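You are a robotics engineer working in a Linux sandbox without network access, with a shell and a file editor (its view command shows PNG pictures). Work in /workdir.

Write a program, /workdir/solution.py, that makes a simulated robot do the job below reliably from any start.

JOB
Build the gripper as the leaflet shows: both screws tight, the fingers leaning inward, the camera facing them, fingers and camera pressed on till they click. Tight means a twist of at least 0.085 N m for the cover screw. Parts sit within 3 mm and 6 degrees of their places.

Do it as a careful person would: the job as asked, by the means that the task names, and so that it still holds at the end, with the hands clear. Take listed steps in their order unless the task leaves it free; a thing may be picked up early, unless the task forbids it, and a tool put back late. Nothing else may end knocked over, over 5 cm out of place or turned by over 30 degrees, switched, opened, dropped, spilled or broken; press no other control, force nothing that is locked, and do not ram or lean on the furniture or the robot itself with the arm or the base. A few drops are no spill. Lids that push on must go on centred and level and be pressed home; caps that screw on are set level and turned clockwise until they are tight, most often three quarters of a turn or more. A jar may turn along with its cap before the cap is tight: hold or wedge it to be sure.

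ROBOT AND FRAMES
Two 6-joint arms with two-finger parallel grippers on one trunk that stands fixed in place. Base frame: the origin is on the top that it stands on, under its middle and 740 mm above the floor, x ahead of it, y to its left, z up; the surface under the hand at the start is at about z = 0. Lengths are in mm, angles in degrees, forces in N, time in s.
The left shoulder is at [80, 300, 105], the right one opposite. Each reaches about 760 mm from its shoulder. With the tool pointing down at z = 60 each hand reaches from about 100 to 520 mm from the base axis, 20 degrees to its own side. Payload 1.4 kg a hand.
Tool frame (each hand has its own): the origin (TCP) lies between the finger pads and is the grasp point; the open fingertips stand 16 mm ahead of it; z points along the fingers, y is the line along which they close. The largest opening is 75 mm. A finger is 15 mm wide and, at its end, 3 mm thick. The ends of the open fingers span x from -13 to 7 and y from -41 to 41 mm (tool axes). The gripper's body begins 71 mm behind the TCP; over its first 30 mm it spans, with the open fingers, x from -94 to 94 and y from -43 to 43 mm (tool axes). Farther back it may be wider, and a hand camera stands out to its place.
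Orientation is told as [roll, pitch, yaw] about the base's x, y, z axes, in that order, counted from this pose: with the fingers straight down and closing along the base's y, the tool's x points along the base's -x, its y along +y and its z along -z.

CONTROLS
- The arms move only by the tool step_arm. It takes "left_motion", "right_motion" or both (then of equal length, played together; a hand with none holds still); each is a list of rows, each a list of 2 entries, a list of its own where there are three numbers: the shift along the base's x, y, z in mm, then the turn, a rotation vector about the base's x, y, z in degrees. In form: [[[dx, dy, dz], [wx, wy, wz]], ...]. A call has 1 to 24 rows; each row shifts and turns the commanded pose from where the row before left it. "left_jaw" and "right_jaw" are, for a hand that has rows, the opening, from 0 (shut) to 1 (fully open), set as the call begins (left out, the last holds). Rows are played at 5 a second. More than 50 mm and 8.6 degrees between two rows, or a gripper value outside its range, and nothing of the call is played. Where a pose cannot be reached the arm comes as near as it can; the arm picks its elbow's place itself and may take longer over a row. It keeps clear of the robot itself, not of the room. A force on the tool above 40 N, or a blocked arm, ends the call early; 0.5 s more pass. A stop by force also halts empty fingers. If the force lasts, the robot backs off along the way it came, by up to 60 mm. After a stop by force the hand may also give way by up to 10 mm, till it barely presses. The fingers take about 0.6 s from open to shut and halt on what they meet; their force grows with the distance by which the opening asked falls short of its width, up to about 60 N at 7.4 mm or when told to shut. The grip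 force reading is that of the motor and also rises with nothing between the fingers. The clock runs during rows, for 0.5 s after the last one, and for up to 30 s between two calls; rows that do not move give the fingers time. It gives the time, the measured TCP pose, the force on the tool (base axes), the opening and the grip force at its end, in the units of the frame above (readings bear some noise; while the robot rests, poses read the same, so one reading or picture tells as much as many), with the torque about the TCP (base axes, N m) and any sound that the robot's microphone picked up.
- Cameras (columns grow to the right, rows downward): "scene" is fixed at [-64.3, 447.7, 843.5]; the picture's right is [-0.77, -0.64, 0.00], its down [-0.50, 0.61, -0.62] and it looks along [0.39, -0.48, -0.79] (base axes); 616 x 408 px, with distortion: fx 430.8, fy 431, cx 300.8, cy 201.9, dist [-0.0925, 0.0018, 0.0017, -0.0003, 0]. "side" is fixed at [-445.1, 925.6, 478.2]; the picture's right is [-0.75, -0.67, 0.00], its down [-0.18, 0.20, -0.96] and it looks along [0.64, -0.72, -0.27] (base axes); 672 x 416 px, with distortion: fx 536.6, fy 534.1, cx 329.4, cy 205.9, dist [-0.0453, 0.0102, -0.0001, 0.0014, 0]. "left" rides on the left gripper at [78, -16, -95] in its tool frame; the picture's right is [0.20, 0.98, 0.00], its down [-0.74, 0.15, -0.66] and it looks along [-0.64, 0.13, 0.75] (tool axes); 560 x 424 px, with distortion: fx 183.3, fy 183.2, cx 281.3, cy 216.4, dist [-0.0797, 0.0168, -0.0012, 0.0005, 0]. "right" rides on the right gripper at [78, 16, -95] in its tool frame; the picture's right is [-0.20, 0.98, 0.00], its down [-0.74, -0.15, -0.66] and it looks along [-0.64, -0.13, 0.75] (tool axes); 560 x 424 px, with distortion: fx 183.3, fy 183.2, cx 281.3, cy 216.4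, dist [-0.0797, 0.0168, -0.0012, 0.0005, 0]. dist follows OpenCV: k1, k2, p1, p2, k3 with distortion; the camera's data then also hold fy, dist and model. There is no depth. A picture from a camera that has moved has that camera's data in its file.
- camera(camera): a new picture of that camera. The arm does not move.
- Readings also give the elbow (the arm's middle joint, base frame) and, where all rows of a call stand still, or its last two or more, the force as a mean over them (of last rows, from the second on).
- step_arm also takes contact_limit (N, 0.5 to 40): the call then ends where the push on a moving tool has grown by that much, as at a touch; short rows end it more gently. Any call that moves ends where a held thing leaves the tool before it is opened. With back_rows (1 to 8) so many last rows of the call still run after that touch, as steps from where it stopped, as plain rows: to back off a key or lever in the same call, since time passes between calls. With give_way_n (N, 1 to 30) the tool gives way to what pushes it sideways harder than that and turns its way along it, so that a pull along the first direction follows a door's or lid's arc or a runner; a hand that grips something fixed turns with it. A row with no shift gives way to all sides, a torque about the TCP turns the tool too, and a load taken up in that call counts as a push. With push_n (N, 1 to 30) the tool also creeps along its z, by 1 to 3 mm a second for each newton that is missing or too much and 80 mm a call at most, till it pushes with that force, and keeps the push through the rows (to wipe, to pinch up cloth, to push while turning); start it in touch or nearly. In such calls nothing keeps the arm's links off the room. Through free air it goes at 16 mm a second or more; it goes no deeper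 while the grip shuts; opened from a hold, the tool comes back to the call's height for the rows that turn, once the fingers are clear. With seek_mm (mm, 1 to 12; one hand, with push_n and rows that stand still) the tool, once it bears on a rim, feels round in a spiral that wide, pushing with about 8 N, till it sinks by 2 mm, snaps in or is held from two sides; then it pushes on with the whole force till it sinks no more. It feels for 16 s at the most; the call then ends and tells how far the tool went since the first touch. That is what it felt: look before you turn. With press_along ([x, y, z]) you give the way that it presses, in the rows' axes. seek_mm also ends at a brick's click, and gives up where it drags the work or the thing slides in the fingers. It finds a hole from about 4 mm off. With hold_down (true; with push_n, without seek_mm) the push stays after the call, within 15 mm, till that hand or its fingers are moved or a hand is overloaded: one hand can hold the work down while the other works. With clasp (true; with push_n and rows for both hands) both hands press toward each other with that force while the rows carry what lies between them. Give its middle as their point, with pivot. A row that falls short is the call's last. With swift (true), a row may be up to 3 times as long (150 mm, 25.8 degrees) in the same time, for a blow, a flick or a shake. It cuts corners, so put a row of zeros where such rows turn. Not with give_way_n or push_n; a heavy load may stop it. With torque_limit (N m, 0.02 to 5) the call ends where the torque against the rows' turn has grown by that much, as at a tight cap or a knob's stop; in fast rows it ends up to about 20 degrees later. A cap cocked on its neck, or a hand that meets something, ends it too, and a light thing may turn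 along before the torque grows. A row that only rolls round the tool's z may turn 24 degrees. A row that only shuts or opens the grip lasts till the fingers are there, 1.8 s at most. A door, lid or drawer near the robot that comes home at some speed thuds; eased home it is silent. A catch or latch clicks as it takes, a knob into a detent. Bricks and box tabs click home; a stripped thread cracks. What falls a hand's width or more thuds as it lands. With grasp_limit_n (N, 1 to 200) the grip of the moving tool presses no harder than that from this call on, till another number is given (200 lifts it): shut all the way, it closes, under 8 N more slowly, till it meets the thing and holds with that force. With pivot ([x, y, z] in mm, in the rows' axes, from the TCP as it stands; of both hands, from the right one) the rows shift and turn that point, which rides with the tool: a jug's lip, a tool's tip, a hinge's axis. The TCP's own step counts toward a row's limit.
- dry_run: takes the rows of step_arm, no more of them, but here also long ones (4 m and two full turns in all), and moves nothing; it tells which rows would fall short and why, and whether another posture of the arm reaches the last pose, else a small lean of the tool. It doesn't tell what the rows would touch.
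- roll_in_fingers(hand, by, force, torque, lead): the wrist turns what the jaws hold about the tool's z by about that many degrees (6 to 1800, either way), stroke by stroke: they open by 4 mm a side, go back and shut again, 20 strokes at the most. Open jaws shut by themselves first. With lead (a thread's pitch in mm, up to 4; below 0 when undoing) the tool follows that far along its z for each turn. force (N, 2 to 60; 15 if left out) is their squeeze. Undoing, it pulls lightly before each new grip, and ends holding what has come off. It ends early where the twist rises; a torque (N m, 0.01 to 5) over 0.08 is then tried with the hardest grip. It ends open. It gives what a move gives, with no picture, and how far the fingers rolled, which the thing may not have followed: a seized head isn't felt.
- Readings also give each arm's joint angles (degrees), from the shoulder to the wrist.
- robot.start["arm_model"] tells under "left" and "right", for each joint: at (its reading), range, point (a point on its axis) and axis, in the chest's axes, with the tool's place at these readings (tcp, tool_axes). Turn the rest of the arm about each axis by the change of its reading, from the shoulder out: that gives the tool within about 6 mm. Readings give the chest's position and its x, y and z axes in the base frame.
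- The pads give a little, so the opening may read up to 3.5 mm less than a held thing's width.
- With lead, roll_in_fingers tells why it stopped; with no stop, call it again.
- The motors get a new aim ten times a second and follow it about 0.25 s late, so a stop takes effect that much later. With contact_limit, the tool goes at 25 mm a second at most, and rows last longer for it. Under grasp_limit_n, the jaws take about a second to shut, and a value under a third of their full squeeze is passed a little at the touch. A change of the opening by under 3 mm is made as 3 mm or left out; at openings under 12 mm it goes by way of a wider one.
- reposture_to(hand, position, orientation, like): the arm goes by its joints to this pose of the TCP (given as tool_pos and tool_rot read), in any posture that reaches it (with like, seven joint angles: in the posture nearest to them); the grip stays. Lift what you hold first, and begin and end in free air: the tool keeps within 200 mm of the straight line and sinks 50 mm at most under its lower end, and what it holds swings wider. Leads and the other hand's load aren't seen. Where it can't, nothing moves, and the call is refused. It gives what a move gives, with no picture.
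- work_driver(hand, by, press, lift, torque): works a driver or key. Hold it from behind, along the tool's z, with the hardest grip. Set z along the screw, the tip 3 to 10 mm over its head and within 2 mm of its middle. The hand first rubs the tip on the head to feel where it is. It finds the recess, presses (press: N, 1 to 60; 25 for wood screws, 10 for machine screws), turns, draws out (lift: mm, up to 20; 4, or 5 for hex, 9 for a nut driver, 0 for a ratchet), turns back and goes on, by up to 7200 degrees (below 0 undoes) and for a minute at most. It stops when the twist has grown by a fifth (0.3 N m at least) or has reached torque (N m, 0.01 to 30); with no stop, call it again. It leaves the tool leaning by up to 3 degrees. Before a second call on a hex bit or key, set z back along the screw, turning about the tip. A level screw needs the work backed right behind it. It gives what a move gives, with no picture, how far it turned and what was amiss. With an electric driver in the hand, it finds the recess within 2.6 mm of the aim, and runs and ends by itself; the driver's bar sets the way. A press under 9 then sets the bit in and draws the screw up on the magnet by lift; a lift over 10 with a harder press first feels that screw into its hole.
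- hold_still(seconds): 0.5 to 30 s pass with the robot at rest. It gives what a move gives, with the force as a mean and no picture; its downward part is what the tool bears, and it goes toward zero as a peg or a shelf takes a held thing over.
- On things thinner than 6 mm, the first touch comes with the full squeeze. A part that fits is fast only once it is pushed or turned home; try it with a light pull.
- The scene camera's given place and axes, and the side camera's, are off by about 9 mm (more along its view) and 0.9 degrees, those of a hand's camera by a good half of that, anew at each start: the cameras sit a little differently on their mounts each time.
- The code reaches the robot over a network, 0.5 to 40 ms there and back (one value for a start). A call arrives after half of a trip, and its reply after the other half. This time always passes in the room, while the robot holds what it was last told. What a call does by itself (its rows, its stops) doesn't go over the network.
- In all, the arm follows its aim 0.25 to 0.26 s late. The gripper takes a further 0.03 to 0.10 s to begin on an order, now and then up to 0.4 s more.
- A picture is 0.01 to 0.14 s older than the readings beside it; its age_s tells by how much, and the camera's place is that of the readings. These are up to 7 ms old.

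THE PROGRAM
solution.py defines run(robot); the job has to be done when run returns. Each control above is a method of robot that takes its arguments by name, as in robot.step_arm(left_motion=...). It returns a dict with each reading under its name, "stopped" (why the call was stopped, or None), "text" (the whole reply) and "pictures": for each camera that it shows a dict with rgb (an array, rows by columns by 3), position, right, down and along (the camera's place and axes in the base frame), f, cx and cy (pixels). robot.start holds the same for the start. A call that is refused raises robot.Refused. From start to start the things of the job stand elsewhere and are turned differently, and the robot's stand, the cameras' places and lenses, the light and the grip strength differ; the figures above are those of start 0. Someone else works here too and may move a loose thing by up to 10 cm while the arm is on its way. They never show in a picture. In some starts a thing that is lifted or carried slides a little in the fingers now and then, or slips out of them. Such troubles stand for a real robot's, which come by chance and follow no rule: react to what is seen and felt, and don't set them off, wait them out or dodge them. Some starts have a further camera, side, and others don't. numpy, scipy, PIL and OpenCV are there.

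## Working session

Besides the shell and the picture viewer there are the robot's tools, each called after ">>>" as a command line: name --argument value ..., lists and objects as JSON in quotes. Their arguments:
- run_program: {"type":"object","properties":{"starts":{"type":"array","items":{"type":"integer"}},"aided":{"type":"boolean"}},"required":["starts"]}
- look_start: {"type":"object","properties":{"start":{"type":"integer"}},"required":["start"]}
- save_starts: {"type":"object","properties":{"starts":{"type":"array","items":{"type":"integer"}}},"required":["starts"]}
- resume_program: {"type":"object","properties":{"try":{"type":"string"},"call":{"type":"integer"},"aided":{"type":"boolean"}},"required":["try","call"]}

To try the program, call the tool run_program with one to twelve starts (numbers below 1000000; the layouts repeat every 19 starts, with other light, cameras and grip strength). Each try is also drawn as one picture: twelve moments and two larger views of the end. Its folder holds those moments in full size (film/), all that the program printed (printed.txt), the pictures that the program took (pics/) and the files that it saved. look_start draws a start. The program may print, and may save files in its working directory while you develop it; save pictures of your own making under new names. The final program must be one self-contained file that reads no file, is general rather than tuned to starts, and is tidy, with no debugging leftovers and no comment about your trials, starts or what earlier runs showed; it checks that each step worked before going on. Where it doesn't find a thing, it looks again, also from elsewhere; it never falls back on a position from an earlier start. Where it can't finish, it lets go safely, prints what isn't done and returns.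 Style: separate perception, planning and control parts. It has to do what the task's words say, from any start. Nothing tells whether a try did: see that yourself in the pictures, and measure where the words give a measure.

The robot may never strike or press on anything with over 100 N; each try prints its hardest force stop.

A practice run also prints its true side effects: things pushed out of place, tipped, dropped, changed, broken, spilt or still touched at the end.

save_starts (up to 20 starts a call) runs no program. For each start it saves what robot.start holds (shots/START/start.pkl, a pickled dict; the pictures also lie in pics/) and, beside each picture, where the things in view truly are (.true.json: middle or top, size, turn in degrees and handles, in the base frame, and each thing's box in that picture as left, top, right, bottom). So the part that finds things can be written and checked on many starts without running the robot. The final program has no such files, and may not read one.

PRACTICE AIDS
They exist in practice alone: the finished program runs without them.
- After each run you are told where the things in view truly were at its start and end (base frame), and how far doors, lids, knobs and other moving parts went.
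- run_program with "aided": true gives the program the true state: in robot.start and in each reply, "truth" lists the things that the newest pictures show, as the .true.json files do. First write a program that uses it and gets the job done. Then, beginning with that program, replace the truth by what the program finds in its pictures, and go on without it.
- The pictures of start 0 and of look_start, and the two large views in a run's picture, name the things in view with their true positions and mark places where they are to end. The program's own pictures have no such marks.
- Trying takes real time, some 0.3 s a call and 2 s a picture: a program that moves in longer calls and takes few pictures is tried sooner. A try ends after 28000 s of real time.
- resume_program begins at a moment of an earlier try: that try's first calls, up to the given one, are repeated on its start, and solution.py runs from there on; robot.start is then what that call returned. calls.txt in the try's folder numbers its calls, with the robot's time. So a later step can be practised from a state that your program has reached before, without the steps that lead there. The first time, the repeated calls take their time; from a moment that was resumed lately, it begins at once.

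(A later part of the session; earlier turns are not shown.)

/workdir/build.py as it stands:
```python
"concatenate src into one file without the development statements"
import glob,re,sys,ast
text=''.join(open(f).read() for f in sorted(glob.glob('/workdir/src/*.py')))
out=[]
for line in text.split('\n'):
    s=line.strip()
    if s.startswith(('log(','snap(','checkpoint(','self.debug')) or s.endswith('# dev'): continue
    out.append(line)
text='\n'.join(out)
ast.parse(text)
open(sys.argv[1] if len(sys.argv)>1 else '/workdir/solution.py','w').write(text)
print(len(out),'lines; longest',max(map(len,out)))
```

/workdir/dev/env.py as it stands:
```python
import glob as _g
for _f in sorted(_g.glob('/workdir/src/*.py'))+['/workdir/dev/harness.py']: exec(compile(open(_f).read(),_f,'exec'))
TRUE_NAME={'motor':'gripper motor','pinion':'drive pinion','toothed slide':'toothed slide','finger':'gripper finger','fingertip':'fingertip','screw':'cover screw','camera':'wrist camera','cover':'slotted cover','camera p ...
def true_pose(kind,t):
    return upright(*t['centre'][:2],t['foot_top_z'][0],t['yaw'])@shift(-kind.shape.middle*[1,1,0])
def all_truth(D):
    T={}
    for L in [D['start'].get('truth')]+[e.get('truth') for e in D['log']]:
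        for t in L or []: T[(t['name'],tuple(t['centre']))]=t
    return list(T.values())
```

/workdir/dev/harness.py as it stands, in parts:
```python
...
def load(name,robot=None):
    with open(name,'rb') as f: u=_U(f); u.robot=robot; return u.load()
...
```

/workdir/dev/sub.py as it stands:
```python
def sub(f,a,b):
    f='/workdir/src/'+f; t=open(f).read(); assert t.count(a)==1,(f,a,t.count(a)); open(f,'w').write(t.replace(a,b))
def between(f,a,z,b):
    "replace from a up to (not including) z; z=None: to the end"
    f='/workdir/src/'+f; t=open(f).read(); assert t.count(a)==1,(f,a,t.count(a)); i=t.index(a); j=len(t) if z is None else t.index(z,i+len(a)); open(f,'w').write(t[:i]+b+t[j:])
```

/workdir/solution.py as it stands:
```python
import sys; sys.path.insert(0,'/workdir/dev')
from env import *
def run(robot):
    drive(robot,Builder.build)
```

```bash
cd /workdir/dev; sed -i -E "s/^sub\('([a-z_]+)',/sub('\1.py',/" tidy1.py; python tidy1.py; cd ..; python build.py /tmp/built.py; python dev/lint.py /tmp/built.py; awk 'length>125' /tmp/built.py; grep -n -A14 'def build' /tmp/built.py; cd /tmp && python -c "
import built; print('ok')"; ls /workdir/runs/040_start3; cat /workdir/runs/040_start3/printed.txt | tail -30
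```

```text
2611 lines; longest 125
unused def run 2601
2449:    def build(self):
2450-        self.survey()
2451-        self.take_stock()
2452-        self.seats = leaflet(self.scene.housing)
2453-        for seat in self.seats:
2454-            self.planner.attempts = []
2455-            self.persist(self.fit, seat)
2456-            if seat.kind is SCREW:
2457-                self.persist(self.tighten, seat)
2458-            self.done.append(seat.name)
2459-            print(f"The {seat.name} is in place.")
2460-
2461-    def persist(self, step, seat):
2462-        """Tries a step until it has worked, clearing up after each failure."""
2463-        for _ in range(12):
ok
calls.txt
ck_camera.pkl
ck_camerapost.pkl
ck_cover.pkl
ck_firstfinger.pkl
ck_firstfingertip.pkl
ck_firstscrew.pkl
ck_firstslide.pkl
ck_motor.pkl
ck_pinion.pkl
ck_secondfinger.pkl
ck_secondfingertip.pkl
ck_secondscrew.pkl
ck_secondslide.pkl
ck_stock.pkl
ck_survey.pkl
film
film.png
log.txt
ov0.png
ov1.png
ov2.png
ov3.png
ov4.png
pics
printed.txt
solution.py
* FINISHED
["== camera: call 791, t=1256.9 real 2126 cpu 64 wait {'step_arm': 1888.9, 'camera': 162.0}"]
```

```bash
cd /workdir; cp solution.py dev/wrapper_solution.py; python build.py; cp solution.py keep/v2.py; ls shots | tr '\n' ' '; head -5 runs/040_start3/calls.txt | cut -c1-300
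```

```text
2611 lines; longest 125
0 1 10 11 12 13 14 15 16 17 18 2 3 4 5 6 7 8 9 1 1.7 s step_arm
2 3.4 s step_arm
3 5.0 s step_arm
4 6.9 s step_arm
5 8.8 s step_arm
```

>>> run_program --starts '[200,201]'

```text
start 200: the program ran to its end; ended at 1216 s after 742 calls; force stops 0; side effects: none; picture: runs/041_start200/film.png
truly, at the start (base frame, mm): gripper motor middle [495.0, -40.0, 19.0], turned -91.0 degrees; drive pinion middle [310.0, 279.0, 5.0], turned 120.0 degrees; toothed slide middle [276.0, 156.0, 14.0], turned 151.0 degrees; toothed slide middle [242.0, -42.0, 14.0], turned -7.0 degrees; slotted cover middle [398.0, 154.0, 8.0], turned -92.0 degrees; fingertip middle [267.0, 101.0, 12.0], turned 58.0 degrees; fingertip middle [340.0, -353.0, 12.0], turned -116.0 degrees; camera post middle [435.0, -329.0, 47.0], turned -84.0 degrees; cover screw middle [354.0, -271.0, 9.0], turned -82.0 degrees; cover screw middle [206.0, -114.0, 9.0], turned 172.0 degrees; gripper finger middle [260.0, -290.0, 30.0], turned -91.0 degrees; gripper finger middle [457.0, 16.0, 30.0], turned 137.0 degrees; wrist camera middle [454.0, -137.0, 17.0], turned 67.0 degrees; t-handle hex key middle [441.0, -376.0, 57.0], turned -84.0 degrees; tool holder middle [434.0, -314.0, 13.0], turned -84.0 degrees; parts bin middle [605.0, 320.0, 63.0], turned -90.0 degrees
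truly, at the end (base frame, mm): gripper motor middle [330.0, -30.0, 43.0], turned -91.0 degrees; drive pinion middle [330.0, -30.0, 57.0], turned -6.0 degrees; toothed slide middle [322.0, -41.0, 66.0], turned -90.0 degrees; toothed slide middle [338.0, -18.0, 66.0], turned 90.0 degrees; slotted cover middle [330.0, -30.0, 71.0], turned -90.0 degrees; fingertip middle [330.0, -45.0, 125.0], turned -89.0 degrees; fingertip middle [330.0, -14.0, 125.0], turned -89.0 degrees; camera post middle [383.0, -30.0, 75.0], turned 90.0 degrees; cover screw middle [362.0, -30.0, 64.0], turned 155.0 degrees; cover screw middle [298.0, -30.0, 64.0], turned 40.0 degrees; gripper finger middle [330.0, -57.0, 98.0], turned -90.0 degrees; gripper finger middle [330.0, -2.0, 98.0], turned 91.0 degrees; wrist camera middle [379.0, -30.0, 124.0], turned -91.0 degrees; t-handle hex key middle [441.0, -376.0, 57.0], turned -84.0 degrees; tool holder middle [434.0, -314.0, 13.0], turned -84.0 degrees; parts bin middle [605.0, 320.0, 63.0], turned -90.0 degrees
The motor is in place.
The pinion is in place.
The first slide is in place.
The second slide is in place.
The cover is in place.
The first screw is in place.
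The second screw is in place.
The first finger is in place.
The second finger is in place.
The first fingertip is in place.
The second fingertip is in place.
The camera post is in place.
The camera is in place.
The gripper is built.

start 201: the program ran to its end; ended at 1279 s after 807 calls; force stops 0; side effects: none; picture: runs/041_start201/film.png
truly, at the start (base frame, mm): gripper motor middle [288.0, 181.0, 19.0], turned -135.0 degrees; drive pinion middle [472.0, 84.0, 5.0], turned 115.0 degrees; toothed slide middle [381.0, 463.0, 14.0], turned -39.0 degrees; toothed slide middle [240.0, 322.0, 14.0], turned -83.0 degrees; slotted cover middle [442.0, 313.0, 8.0], turned -91.0 degrees; fingertip middle [306.0, 44.0, 12.0], turned -179.0 degrees; fingertip middle [252.0, 36.0, 12.0], turned 136.0 degrees; camera post middle [361.0, -135.0, 47.0], turned -116.0 degrees; cover screw middle [241.0, -98.0, 9.0], turned -81.0 degrees; gripper finger middle [266.0, 117.0, 30.0], turned 138.0 degrees; gripper finger middle [184.0, -3.0, 30.0], turned -53.0 degrees; wrist camera middle [252.0, -50.0, 17.0], turned -90.0 degrees; t-handle hex key middle [340.0, -177.0, 57.0], turned -116.0 degrees; tool holder middle [368.0, -121.0, 13.0], turned -116.0 degrees; filament spool middle [665.0, -350.0, 31.0], turned -71.0 degrees; leaflet middle [635.0, 102.0, 133.0], turned -99.0 degrees
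truly, at the end (base frame, mm): gripper motor middle [380.0, 120.0, 43.0], turned -90.0 degrees; drive pinion middle [380.0, 121.0, 57.0], turned 92.0 degrees; toothed slide middle [373.0, 108.0, 66.0], turned -90.0 degrees; toothed slide middle [388.0, 134.0, 66.0], turned 90.0 degrees; slotted cover middle [380.0, 120.0, 71.0], turned 90.0 degrees; fingertip middle [380.0, 138.0, 125.0], turned -90.0 degrees; fingertip middle [381.0, 104.0, 125.0], turned -90.0 degrees; camera post middle [433.0, 120.0, 75.0], turned -90.0 degrees; cover screw middle [412.0, 120.0, 64.0], turned 138.0 degrees; cover screw middle [348.0, 120.0, 64.0], turned -38.0 degrees; gripper finger middle [380.0, 150.0, 98.0], turned 90.0 degrees; gripper finger middle [381.0, 92.0, 98.0], turned -90.0 degrees; wrist camera middle [429.0, 120.0, 124.0], turned -90.0 degrees; t-handle hex key middle [340.0, -177.0, 57.0], turned -116.0 degrees; tool holder middle [368.0, -121.0, 13.0], turned -116.0 degrees; filament spool middle [665.0, -350.0, 31.0], turned -71.0 degrees
The motor is in place.
The pinion is in place.
The first slide is in place.
The second slide is in place.
The cover is in place.
The first screw is in place.
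The second screw is in place.
The first finger is in place.
The second finger is in place.
The first fingertip is in place.
The second fingertip is in place.
The camera post is in place.
The camera is in place.
The gripper is built.
```

View /workdir/runs/041_start200/film.png

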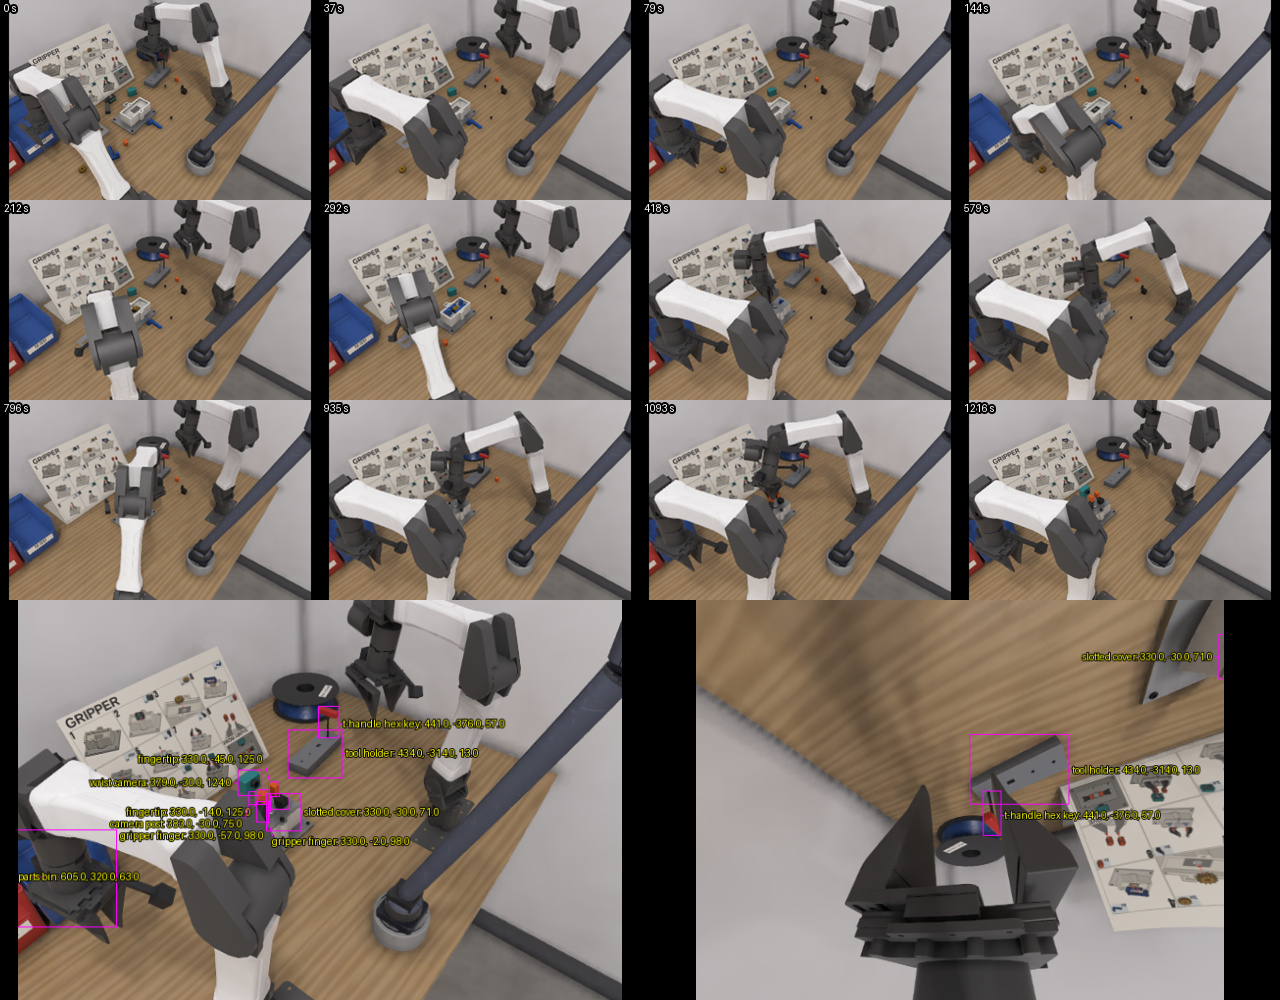

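View /workdir/runs/041_start201/film.png

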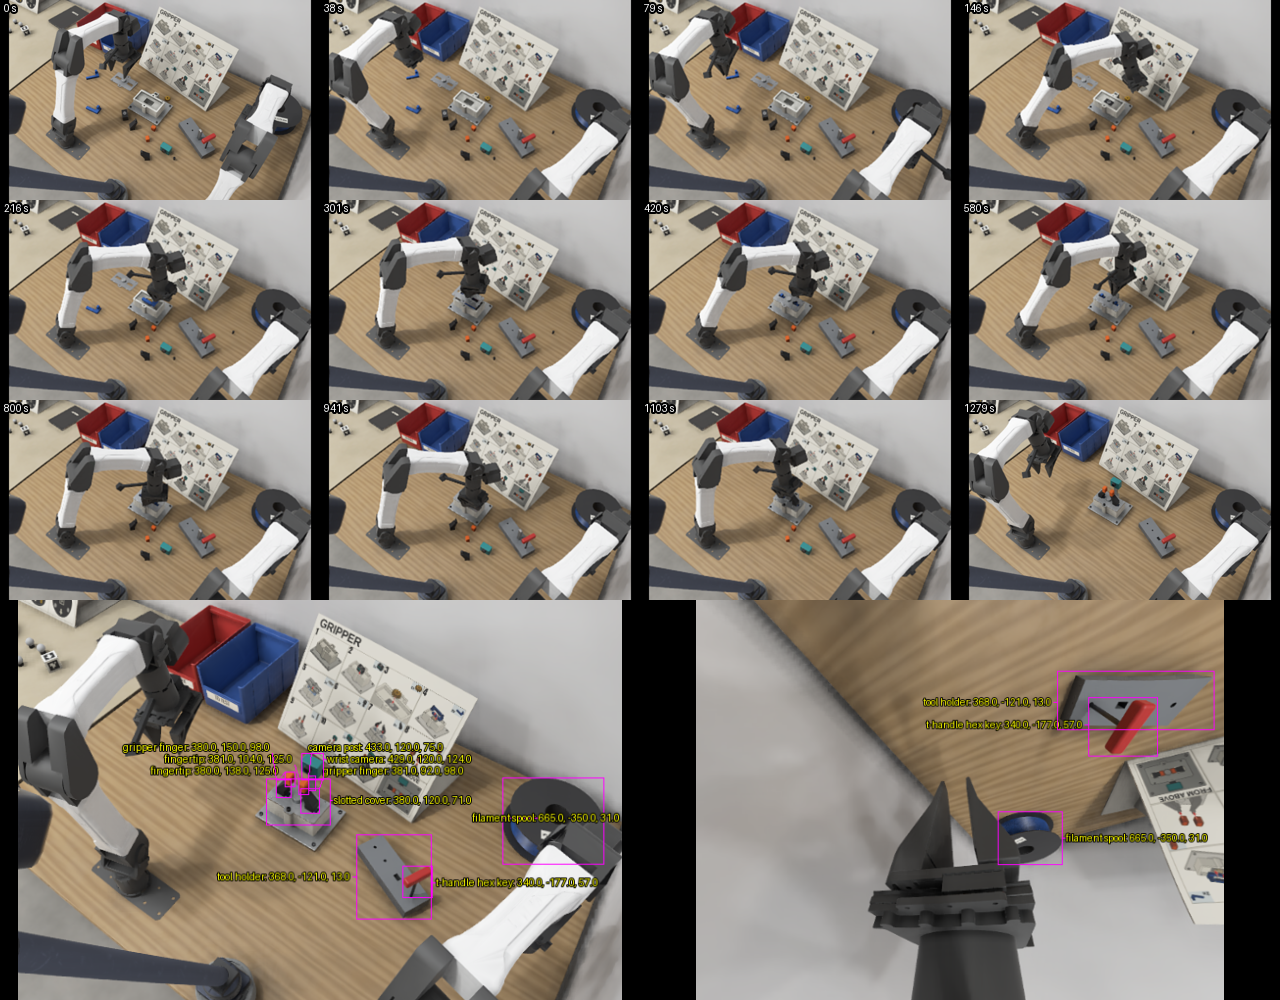

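```bash
cd /workdir; ls runs/041_start200 runs/041_start200/film; tail -5 runs/041_start200/calls.txt; ls runs/041_start200/pics | tail -4; ls *.md notes* 2>/dev/null
```

```text
runs/041_start200:
calls.txt
film
film.png
pics
printed.txt
solution.py

runs/041_start200/film:
00_0s.png
01_37s.png
02_79s.png
03_144s.png
04_212s.png
05_292s.png
06_418s.png
07_579s.png
08_796s.png
09_935s.png
10_1093s.png
11_1216s.png
738 1209.0 s step_arm
739 1210.1 s step_arm
740 1212.2 s step_arm
741 1212.2 s camera
742 1216.1 s step_arm
785_right.json
785_right.png
796_right.json
796_right.png
```

```bash
cd /workdir; ls dev | tr '\n' ' '
```

```text
__pycache__ batch.py batch2.py col.py collect.py cov.py d1.py drop.py env.py ev.py exp.py exp_old.py f1.py f2.py fing.py fitlib.py h.pkl h2.pkl harness.py jaw.pkl lay.py lay2.py leaf.py lib0.py lint.py m2.py m3.py models.py mont.py parts.pkl pl.py sol_lost.py sub.py t1.py t10.py t11.py t12.py t13.py t14.py t15.py t16.py t17.py t18.py t19.py t2.py t20.py t21.py t22.py t23.py t24.py t25.py t26.py t27.py t28.py t29.py t3.py t30.py t31.py t32.py t4.py t5.py t6.py t7.py t8.py t9.py tc.py tcl.py tidy1.py ts.py ts2.py wrapper_solution.py 
```

```bash
cd /workdir; cat dev/leaf.py | head -30; ls /tmp/*.png | head -50; ls runs | tr '\n' ' '
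```

```text
from mont import *
D=pickle.load(open('/workdir/runs/006_start0/log.pkl','rb'))
n=np.array([-.866,0,.5]); u=np.array([.5,0,.866]); c=np.array([599,20,133.])
ims={}
for e in D['log']:
    if e['tag'].startswith('leaf'):
        i,j=int(e['tag'][4]),int(e['tag'][5]); P=c+u*(1-i)*88-u*15+[0,(1.5-j)*100,0]
        ims[(i,j)]=upright(e['pic'],P,62,440,gain=1.2)
montage([ims[k] for k in sorted(ims)],4)
/tmp/a.png
/tmp/b.png
/tmp/c.png
/tmp/m0.png
/tmp/m1.png
/tmp/m2.png
002_start0 003_start5 004_start0 005_start5 006_start0 007_start0 007_start1 007_start2 007_start3 008_start0 009_start0 010_start0 011_start0 012_start0 013_start0 014_start0 015_start0 016_start0 017_start0 018_start0 019_start0 020_start0 021_start0 022_start0 023_start0 024_start0 025_start0 026_start0 027_start0 028_start0 029_start0 029_start1 029_start2 029_start3 029_start4 029_start5 029_start6 029_start7 029_start8 029_start9 030_start10 030_start11 030_start12 030_start13 030_start14 030_start15 030_start16 030_start17 030_start18 031_start1 032_start1 032_start3 032_start6 033_start0 033_start18 033_start2 033_start4 033_start5 033_start8 034_start107 035_start0 036_start4 037_start5 038_start5 039_start5 040_start15 040_start3 041_start200 041_start201 
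```

```bash
cd /workdir/dev; python leaf.py; ls -la /tmp/*.png; cat mont.py | tail -8
```

```text
-rw-r--r-- 1 agent agent 1944414 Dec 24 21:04 /tmp/a.png
-rw-r--r-- 1 agent agent 1863236 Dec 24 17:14 /tmp/b.png
-rw-r--r-- 1 agent agent  998647 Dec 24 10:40 /tmp/c.png
-rw-r--r-- 1 agent agent 2227131 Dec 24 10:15 /tmp/m0.png
-rw-r--r-- 1 agent agent 2124793 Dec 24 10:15 /tmp/m1.png
-rw-r--r-- 1 agent agent 2253099 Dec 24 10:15 /tmp/m2.png
        T=campose(e['pic'])
        if e['tag']=='housing': P=[398,114,35]
        else:
            c=[t['centre'] for t in D['start']['truth'] if t['name']==e['tag']]
            P=min(c,key=lambda p:np.linalg.norm(p-T[:3,3]))
        im=upright(e['pic'],P,half,size,gain=gain).copy()
        cv2.putText(im,f"{i} d{np.linalg.norm(P-T[:3,3]):.0f}",(3,14),0,.5,(255,255,0),1); ims.append(im)
    montage(ims,cols)
```

View /tmp/a.png

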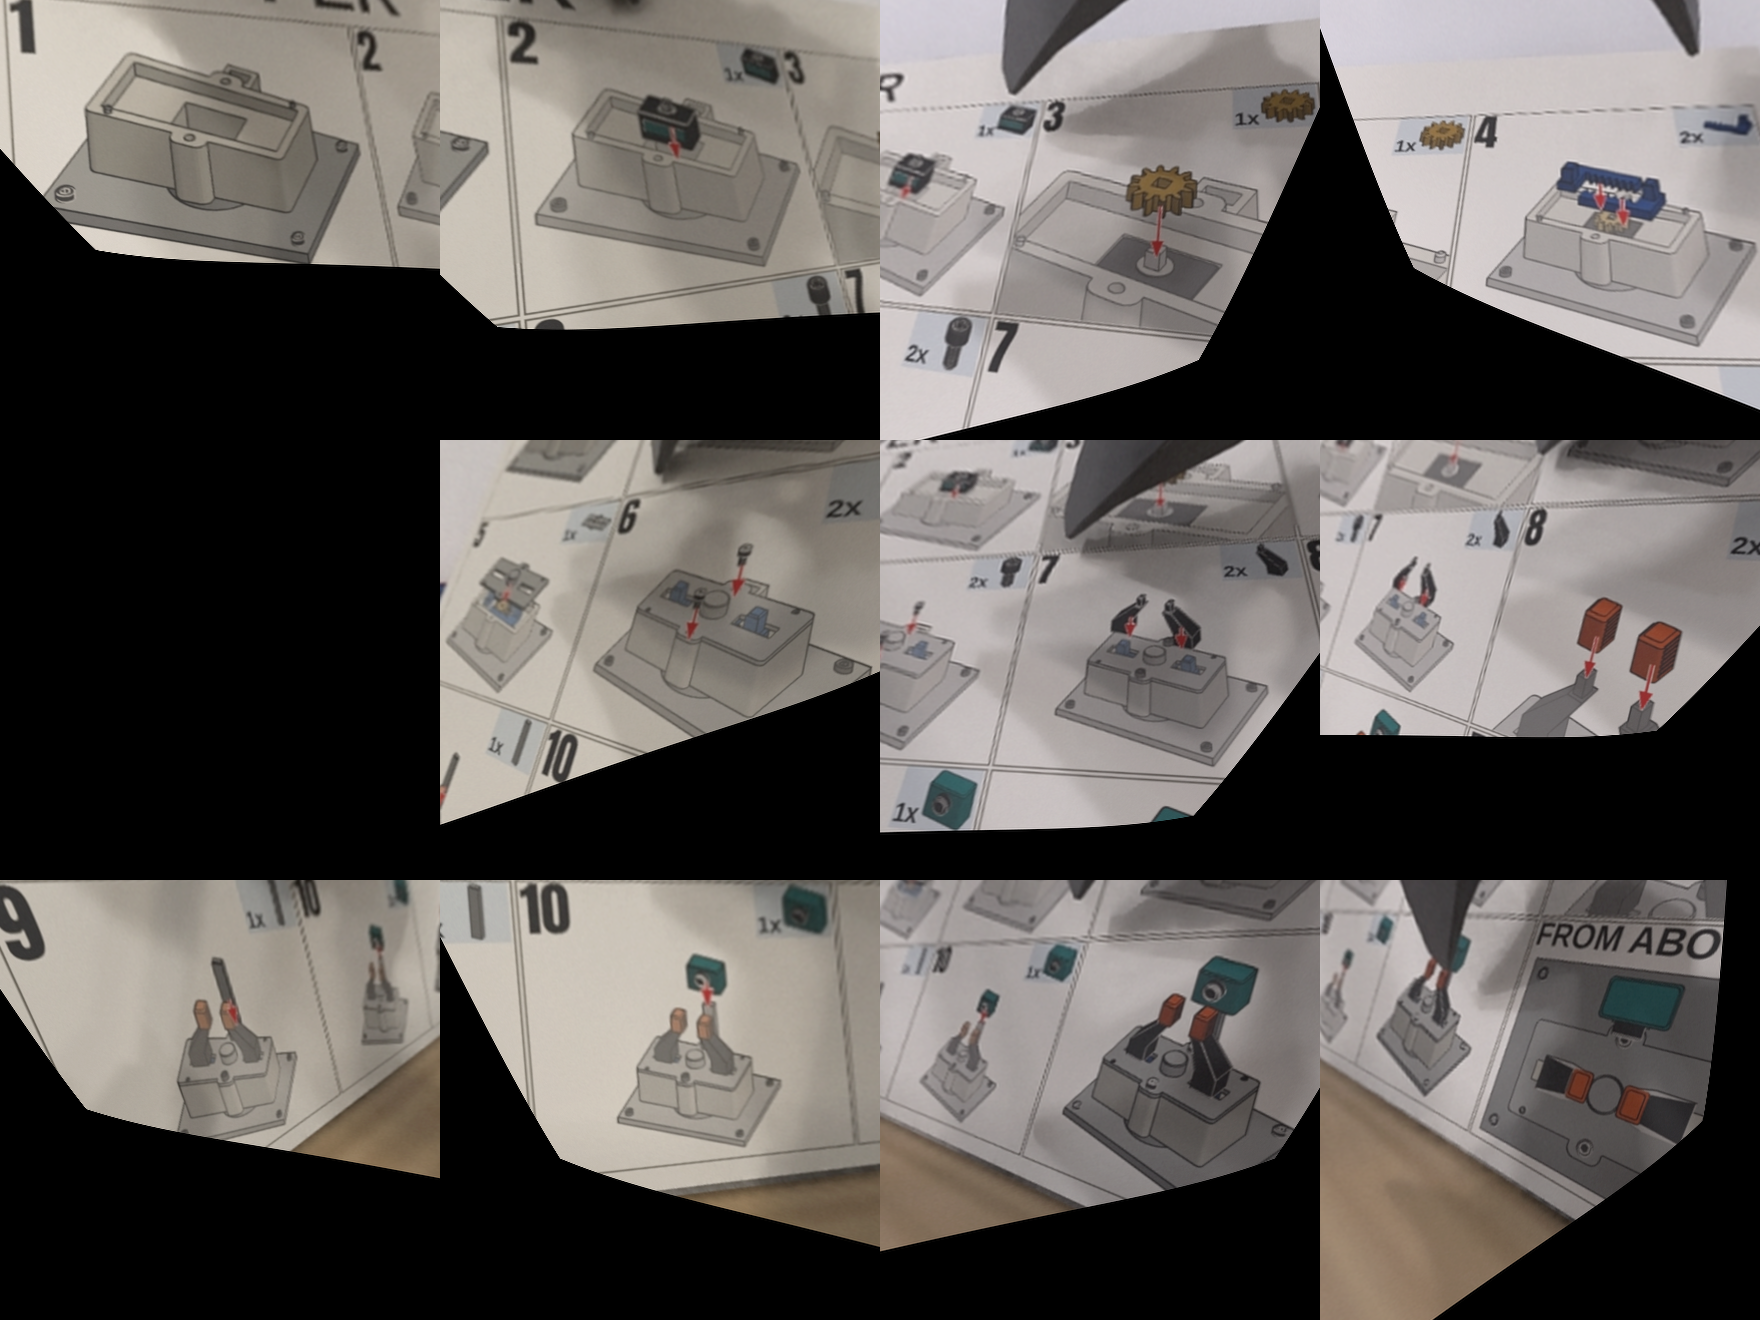

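```bash
cd /workdir/dev; cat > t33.py <<'E'
from env import *
import glob
for d in sorted(glob.glob('/workdir/runs/03[2-9]*')+glob.glob('/workdir/runs/040*')):
    for ck in ('cover','secondscrew','firstfinger','secondfinger','firstfingertip','secondfingertip','camera'):
        try: n,b=load(f'{d}/ck_{ck}.pkl')
        except Exception as e: continue
        H=inv(b.scene.all(HOUSING)[0].pose); out=[]
        for s in b.seats:
            if s.thing is not None and s.kind in(RACK,FINGER,TIP):
                x=(H@s.thing.pose)[0,3]; out.append(f'{s.kind.name[:4]}{s.kind.name[-1]} {abs(x)-(17 if s.kind is TIP else 36):+.1f}')
        print(d[-12:],ck.ljust(16),*out)
E
python t33.py; grep -l "turned" ../runs/*/printed.txt | head
```

```text
s/032_start1 cover            toote +0.2 toote -0.1
s/032_start1 secondscrew      toote +0.3 toote -0.1
s/032_start1 firstfinger      toote +0.3 toote -0.1 fingr +0.5
s/032_start1 secondfinger     toote +0.3 toote -0.2 fingr +0.5 fingr -0.2
s/032_start1 firstfingertip   toote +0.3 toote -0.2 fingr +0.6 fingr -0.2 fingp +1.4
s/032_start1 secondfingertip  toote +0.3 toote -0.1 fingr +0.6 fingr -0.1 fingp +1.4 fingp -0.7
s/032_start1 camera           toote +0.3 toote -0.1 fingr +0.6 fingr -0.1 fingp +1.4 fingp -0.7
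s/032_start3 cover            toote -0.1 toote -0.1
s/032_start3 secondscrew      toote -0.1 toote -0.1
s/032_start3 firstfinger      toote -0.1 toote -0.1 fingr -0.2
s/032_start6 cover            toote +0.2 toote +0.8
s/032_start6 secondscrew      toote +0.2 toote +0.8
s/033_start0 cover            toote +0.1 toote -0.0
s/033_start0 secondscrew      toote +0.1 toote -0.0
s/033_start0 firstfinger      toote +0.4 toote -0.0 fingr +0.4
s/033_start0 secondfinger     toote +0.4 toote -0.0 fingr +0.4 fingr -0.0
s/033_start0 firstfingertip   toote +0.4 toote -0.0 fingr +0.2 fingr -0.0 fingp +0.1
s/033_start0 secondfingertip  toote +0.3 toote -0.0 fingr +0.2 fingr -0.1 fingp +0.1 fingp -0.5
s/033_start0 camera           toote +0.3 toote -0.0 fingr +0.2 fingr -0.1 fingp +0.1 fingp -0.5
/033_start18 cover            toote -0.1 toote -0.1
/033_start18 secondscrew      toote -0.1 toote -0.1
/033_start18 firstfinger      toote -0.1 toote -0.1 fingr -0.0
/033_start18 secondfinger     toote -0.1 toote -0.1 fingr -0.0 fingr +0.0
/033_start18 firstfingertip   toote -0.2 toote -0.1 fingr -0.1 fingr +0.0 fingp +0.7
/033_start18 secondfingertip  toote -0.1 toote -0.1 fingr -0.1 fingr -0.3 fingp +0.7 fingp -0.5
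/033_start18 camera           toote -0.2 toote -0.1 fingr -0.1 fingr -0.3 fingp +0.7 fingp -0.5
s/033_start2 cover            toote -0.3 toote -0.3
s/033_start2 secondscrew      toote -0.3 toote -0.3
s/033_start2 firstfinger      toote -0.3 toote -0.3 fingr -0.3
s/033_start2 secondfinger     toote -0.3 toote -0.4 fingr -0.4 fingr -0.5
s/033_start2 firstfingertip   toote -0.4 toote -0.4 fingr -0.4 fingr -0.5 fingp +1.4
s/033_start2 secondfingertip  toote -0.4 toote -0.4 fingr -0.4 fingr -0.5 fingp +1.4 fingp -0.6
s/033_start2 camera           toote -0.4 toote -0.4 fingr -0.4 fingr -0.5 fingp +1.5 fingp -0.6
s/033_start4 cover            toote +0.0 toote +0.1
s/033_start5 cover            toote +0.2 toote +0.1
s/033_start5 secondscrew      toote +0.2 toote +0.1
s/033_start5 firstfinger      toote +0.3 toote +0.1 fingr +0.2
s/033_start5 secondfinger     toote +0.3 toote +0.1 fingr +0.2 fingr +0.1
s/033_start5 firstfingertip   toote +0.6 toote +0.1 fingr +0.9 fingr +0.1 fingp -0.2
s/033_start8 cover            toote +0.1 toote +0.1
s/037_start5 cover            toote +0.2 toote -0.3
s/037_start5 secondscrew      toote +0.2 toote -0.4
s/037_start5 firstfinger      toote +0.4 toote -0.3 fingr +0.3
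s/037_start5 secondfinger     toote +0.4 toote -0.4 fingr +0.3 fingr -0.3
s/037_start5 firstfingertip   toote +0.6 toote -0.4 fingr +0.8 fingr -0.3 fingp +1.2
s/038_start5 firstfinger      toote -0.0 toote +0.0 fingr -0.0 fingr +0.0 fingp -0.0 fingp +0.0
s/038_start5 firstfingertip   toote +0.0 toote -0.0 fingr +0.0 fingr -0.0 fingp +0.0 fingp -0.0
s/039_start5 cover            toote +0.3 toote -0.3 fingr +0.3 fingr -0.3 fingp +0.2 fingp -0.2
s/039_start5 firstfingertip   toote -0.1 toote +0.1 fingr -0.1 fingr +0.1 fingp -0.1 fingp +0.1
s/039_start5 camera           toote +0.1 toote -0.1 fingr +0.1 fingr -0.1 fingp +0.1 fingp -0.1
/040_start15 cover            toote +0.1 toote +0.0
/040_start15 secondscrew      toote +0.1 toote +0.0
/040_start15 firstfinger      toote +0.3 toote +0.0 fingr +0.2
/040_start15 secondfinger     toote +0.3 toote +0.1 fingr +0.2 fingr +0.0
/040_start15 firstfingertip   toote +0.4 toote +0.1 fingr +0.4 fingr +0.0 fingp +0.1
/040_start15 secondfingertip  toote +0.4 toote -0.1 fingr +0.4 fingr -0.7 fingp +0.1 fingp -0.2
/040_start15 camera           toote +0.4 toote -0.1 fingr +0.4 fingr -0.7 fingp +0.1 fingp -0.2
s/040_start3 cover            toote -0.1 toote -0.2
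s/040_start3 secondscrew      toote -0.1 toote -0.2
s/040_start3 firstfinger      toote +0.6 toote -0.2 fingr +0.5
s/040_start3 secondfinger     toote +0.6 toote +0.0 fingr +0.5 fingr +0.2
s/040_start3 firstfingertip   toote +0.6 toote +0.0 fingr +0.8 fingr +0.2 fingp +1.0
s/040_start3 secondfingertip  toote +0.6 toote +0.1 fingr +0.8 fingr +0.4 fingp +1.0 fingp +0.9
s/040_start3 camera           toote +0.6 toote +0.1 fingr +0.7 fingr +0.3 fingp +0.8 fingp +0.9
../runs/032_start1/printed.txt
../runs/032_start3/printed.txt
../runs/032_start6/printed.txt
```

```bash
cd /workdir; grep -n "turned" runs/032_start1/printed.txt | cut -c1-200 | head -5; ls runs/040_start3/pics | head; cat runs/040_start3/pics/$(ls runs/040_start3/pics | grep json | tail -1) | head -c 900; echo; find runs -name '*.true.json' | head -3; ls runs/041_start200/pics | wc -l; cd dev; cat > t34.py <<'E'
from env import *
import glob
for d in sorted(glob.glob('/workdir/runs/03[2-9]*')+glob.glob('/workdir/runs/040*')):
    try: n,b=load(f'{d}/ck_camera.pkl')
    except Exception as e: continue
    print(d, type(b.rig.reading), [k for k in b.rig.reading if 'truth' in k])
    T=b.rig.reading.get('truth')
    print(T and [(t['name'],t['centre'],t['yaw']) for t in T])
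E
python t34.py
```

```text
65:turned left 15 2235.00 0.28 ()
78:turned left 24 2197.50 0.41 ()
000_left.json
000_left.png
000_right.json
000_right.png
000_scene.json
000_scene.png
000_side.json
000_side.png
007_left.json
007_left.png
{"position": [404.7, 187.7, 218.2], "right": [0.9675, 0.2283, -0.1081], "down": [0.1705, -0.2745, 0.9463], "along": [0.1864, -0.9342, -0.3046], "f": 183.3, "cx": 281.3, "cy": 216.4, "fy": 183.2, "dist": [-0.0797, 0.0168, -0.0012, 0.0005, 0], "model": "radial", "age_s": 0.024}
268
/workdir/runs/032_start1 <class 'dict'> ['truth']
[('gripper motor', [380.0, 20.0, 43.0], 90.0), ('drive pinion', [380.0, 20.0, 57.0], -5.0), ('toothed slide', [388.0, 31.0, 66.0], 91.0), ('toothed slide', [372.0, 8.0, 66.0], -90.0), ('slotted cover', [380.0, 20.0, 71.0], 90.0), ('fingertip', [380.0, 4.0, 125.0], 90.0), ('fingertip', [380.0, 35.0, 125.0], -90.0), ('camera post', [433.0, 20.0, 75.0], -90.0), ('cover screw', [348.0, 20.0, 64.0], -172.0), ('cover screw', [412.0, 20.0, 64.0], -87.0), ('gripper finger', [380.0, 47.0, 98.0], 90.0), ('gripper finger', [380.0, -8.0, 98.0], -90.0), ('wrist camera', [429.0, 20.0, 124.0], -89.0), ('leaflet', [653.0, 58.0, 133.0], -89.0), ('tool holder', [502.0, -214.0, 13.0], -91.0), ('t-handle hex key', [501.0, -276.0, 57.0], -91.0)]
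/workdir/runs/033_start0 <class 'dict'> ['truth']
[('gripper motor', [330.0, 20.0, 43.0], -90.0), ('drive pinion', [330.0, 20.0, 57.0], -95.0), ('toothed slide', [323.0, 8.0, 66.0], -90.0), ('toothed slide', [338.0, 31.0, 66.0], 91.0), ('slotted cover', [330.0, 20.0, 71.0], -90.0), ('fingertip', [330.0, 35.0, 125.0], -90.0), ('fingertip', [330.0, 3.0, 125.0], -91.0), ('camera post', [383.0, 20.0, 75.0], -90.0), ('cover screw', [298.0, 20.0, 70.0], 132.0), ('cover screw', [362.0, 20.0, 70.0], 123.0), ('gripper finger', [330.0, 47.0, 98.0], 90.0), ('gripper finger', [330.0, -9.0, 98.0], -91.0), ('wrist camera', [379.0, 20.0, 124.0], -90.0), ('t-handle hex key', [382.0, -260.0, 57.0], -98.0), ('leaflet', [619.0, 20.0, 133.0], -90.0), ('tool holder', [391.0, -200.0, 13.0], -98.0)]
/workdir/runs/033_start18 <class 'dict'> ['truth']
[('gripper motor', [330.0, -80.0, 43.0], -90.0), ('drive pinion', [330.0, -81.0, 57.0], -1.0), ('toothed slide', [338.0, -68.0, 66.0], 90.0), ('toothed slide', [322.0, -94.0, 66.0], -90.0), ('slotted cover', [330.0, -80.0, 71.0], 90.0), ('fingertip', [329.0, -98.0, 125.0], 91.0), ('fingertip', [330.0, -64.0, 125.0], -90.0), ('camera post', [383.0, -80.0, 75.0], -90.0), ('cover screw', [362.0, -80.0, 70.0], -81.0), ('cover screw', [298.0, -80.0, 70.0], -44.0), ('gripper finger', [330.0, -52.0, 98.0], 90.0), ('gripper finger', [330.0, -110.0, 98.0], -90.0), ('wrist camera', [379.0, -80.0, 124.0], -90.0), ('leaflet', [581.0, -40.0, 133.0], -92.0), ('tool holder', [370.0, -385.0, 13.0], -86.0), ('t-handle hex key', [375.0, -447.0, 57.0], -86.0)]
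/workdir/runs/033_start2 <class 'dict'> ['truth']
[('gripper motor', [330.0, -80.0, 43.0], 90.0), ('drive pinion', [330.0, -81.0, 57.0], -177.0), ('toothed slide', [322.0, -95.0, 66.0], -90.0), ('toothed slide', [338.0, -67.0, 66.0], 90.0), ('slotted cover', [330.0, -80.0, 71.0], 90.0), ('fingertip', [330.0, -63.0, 125.0], 90.0), ('fingertip', [330.0, -99.0, 125.0], 91.0), ('camera post', [383.0, -80.0, 75.0], -89.0), ('cover screw', [298.0, -80.0, 70.0], 38.0), ('cover screw', [362.0, -80.0, 70.0], 127.0), ('gripper finger', [330.0, -111.0, 98.0], -90.0), ('gripper finger', [330.0, -51.0, 98.0], 90.0), ('wrist camera', [379.0, -80.0, 124.0], -90.0), ('t-handle hex key', [442.0, -346.0, 57.0], -101.0), ('leaflet', [619.0, -80.0, 133.0], -90.0), ('tool holder', [454.0, -285.0, 13.0], -101.0)]
/workdir/runs/039_start5 <class 'dict'> ['truth']
[('gripper motor', [513.0, 58.0, 19.0], -103.0), ('drive pinion', [516.0, 225.0, 5.0], 94.0), ('toothed slide', [207.0, 246.0, 14.0], -34.0), ('toothed slide', [466.0, 228.0, 14.0], -83.0), ('slotted cover', [458.0, 448.0, 8.0], 86.0), ('fingertip', [269.0, 41.0, 12.0], 180.0), ('fingertip', [298.0, -24.0, 12.0], 150.0), ('camera post', [371.0, -55.0, 43.0], -83.0), ('cover screw', [255.0, -34.0, 9.0], 178.0), ('gripper finger', [191.0, 4.0, 30.0], -113.0), ('gripper finger', [275.0, -225.0, 12.0], 108.0), ('wrist camera', [191.0, 119.0, 17.0], -1.0), ('t-handle hex key', [438.0, -146.0, 57.0], -88.0), ('tool holder', [436.0, -84.0, 13.0], -88.0), ('filament spool', [665.0, -350.0, 31.0], -71.0)]
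/workdir/runs/040_start15 <class 'dict'> ['truth']
[('gripper motor', [380.0, 70.0, 43.0], -90.0), ('drive pinion', [380.0, 70.0, 57.0], 95.0), ('toothed slide', [388.0, 85.0, 66.0], 91.0), ('toothed slide', [372.0, 56.0, 66.0], -90.0), ('slotted cover', [380.0, 70.0, 71.0], -90.0), ('fingertip', [380.0, 52.0, 125.0], 89.0), ('fingertip', [380.0, 89.0, 125.0], 91.0), ('camera post', [433.0, 70.0, 75.0], -90.0), ('cover screw', [412.0, 70.0, 64.0], -85.0), ('cover screw', [348.0, 70.0, 64.0], -172.0), ('gripper finger', [380.0, 40.0, 98.0], -90.0), ('gripper finger', [380.0, 101.0, 98.0], 91.0), ('wrist camera', [429.0, 70.0, 124.0], -90.0), ('t-handle hex key', [482.0, -277.0, 57.0], -89.0), ('leaflet', [669.0, 70.0, 133.0], -90.0), ('tool holder', [482.0, -215.0, 13.0], -89.0)]
/workdir/runs/040_start3 <class 'dict'> ['truth']
[('gripper motor', [380.0, 70.0, 43.0], -90.0), ('drive pinion', [380.0, 70.0, 57.0], -85.0), ('toothed slide', [372.0, 56.0, 66.0], -90.0), ('toothed slide', [388.0, 85.0, 66.0], 90.0), ('slotted cover', [380.0, 70.0, 71.0], 90.0), ('fingertip', [380.0, 89.0, 125.0], 90.0), ('fingertip', [380.0, 52.0, 125.0], 90.0), ('camera post', [433.0, 70.0, 75.0], -90.0), ('cover screw', [412.0, 70.0, 64.0], -27.0), ('cover screw', [348.0, 70.0, 64.0], -45.0), ('gripper finger', [380.0, 101.0, 98.0], 90.0), ('gripper finger', [380.0, 40.0, 98.0], -90.0), ('wrist camera', [429.0, 70.0, 124.0], -90.0), ('t-handle hex key', [478.0, -281.0, 57.0], -93.0), ('leaflet', [676.0, 114.0, 133.0], -90.0), ('tool holder', [481.0, -219.0, 13.0], -93.0)]
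```

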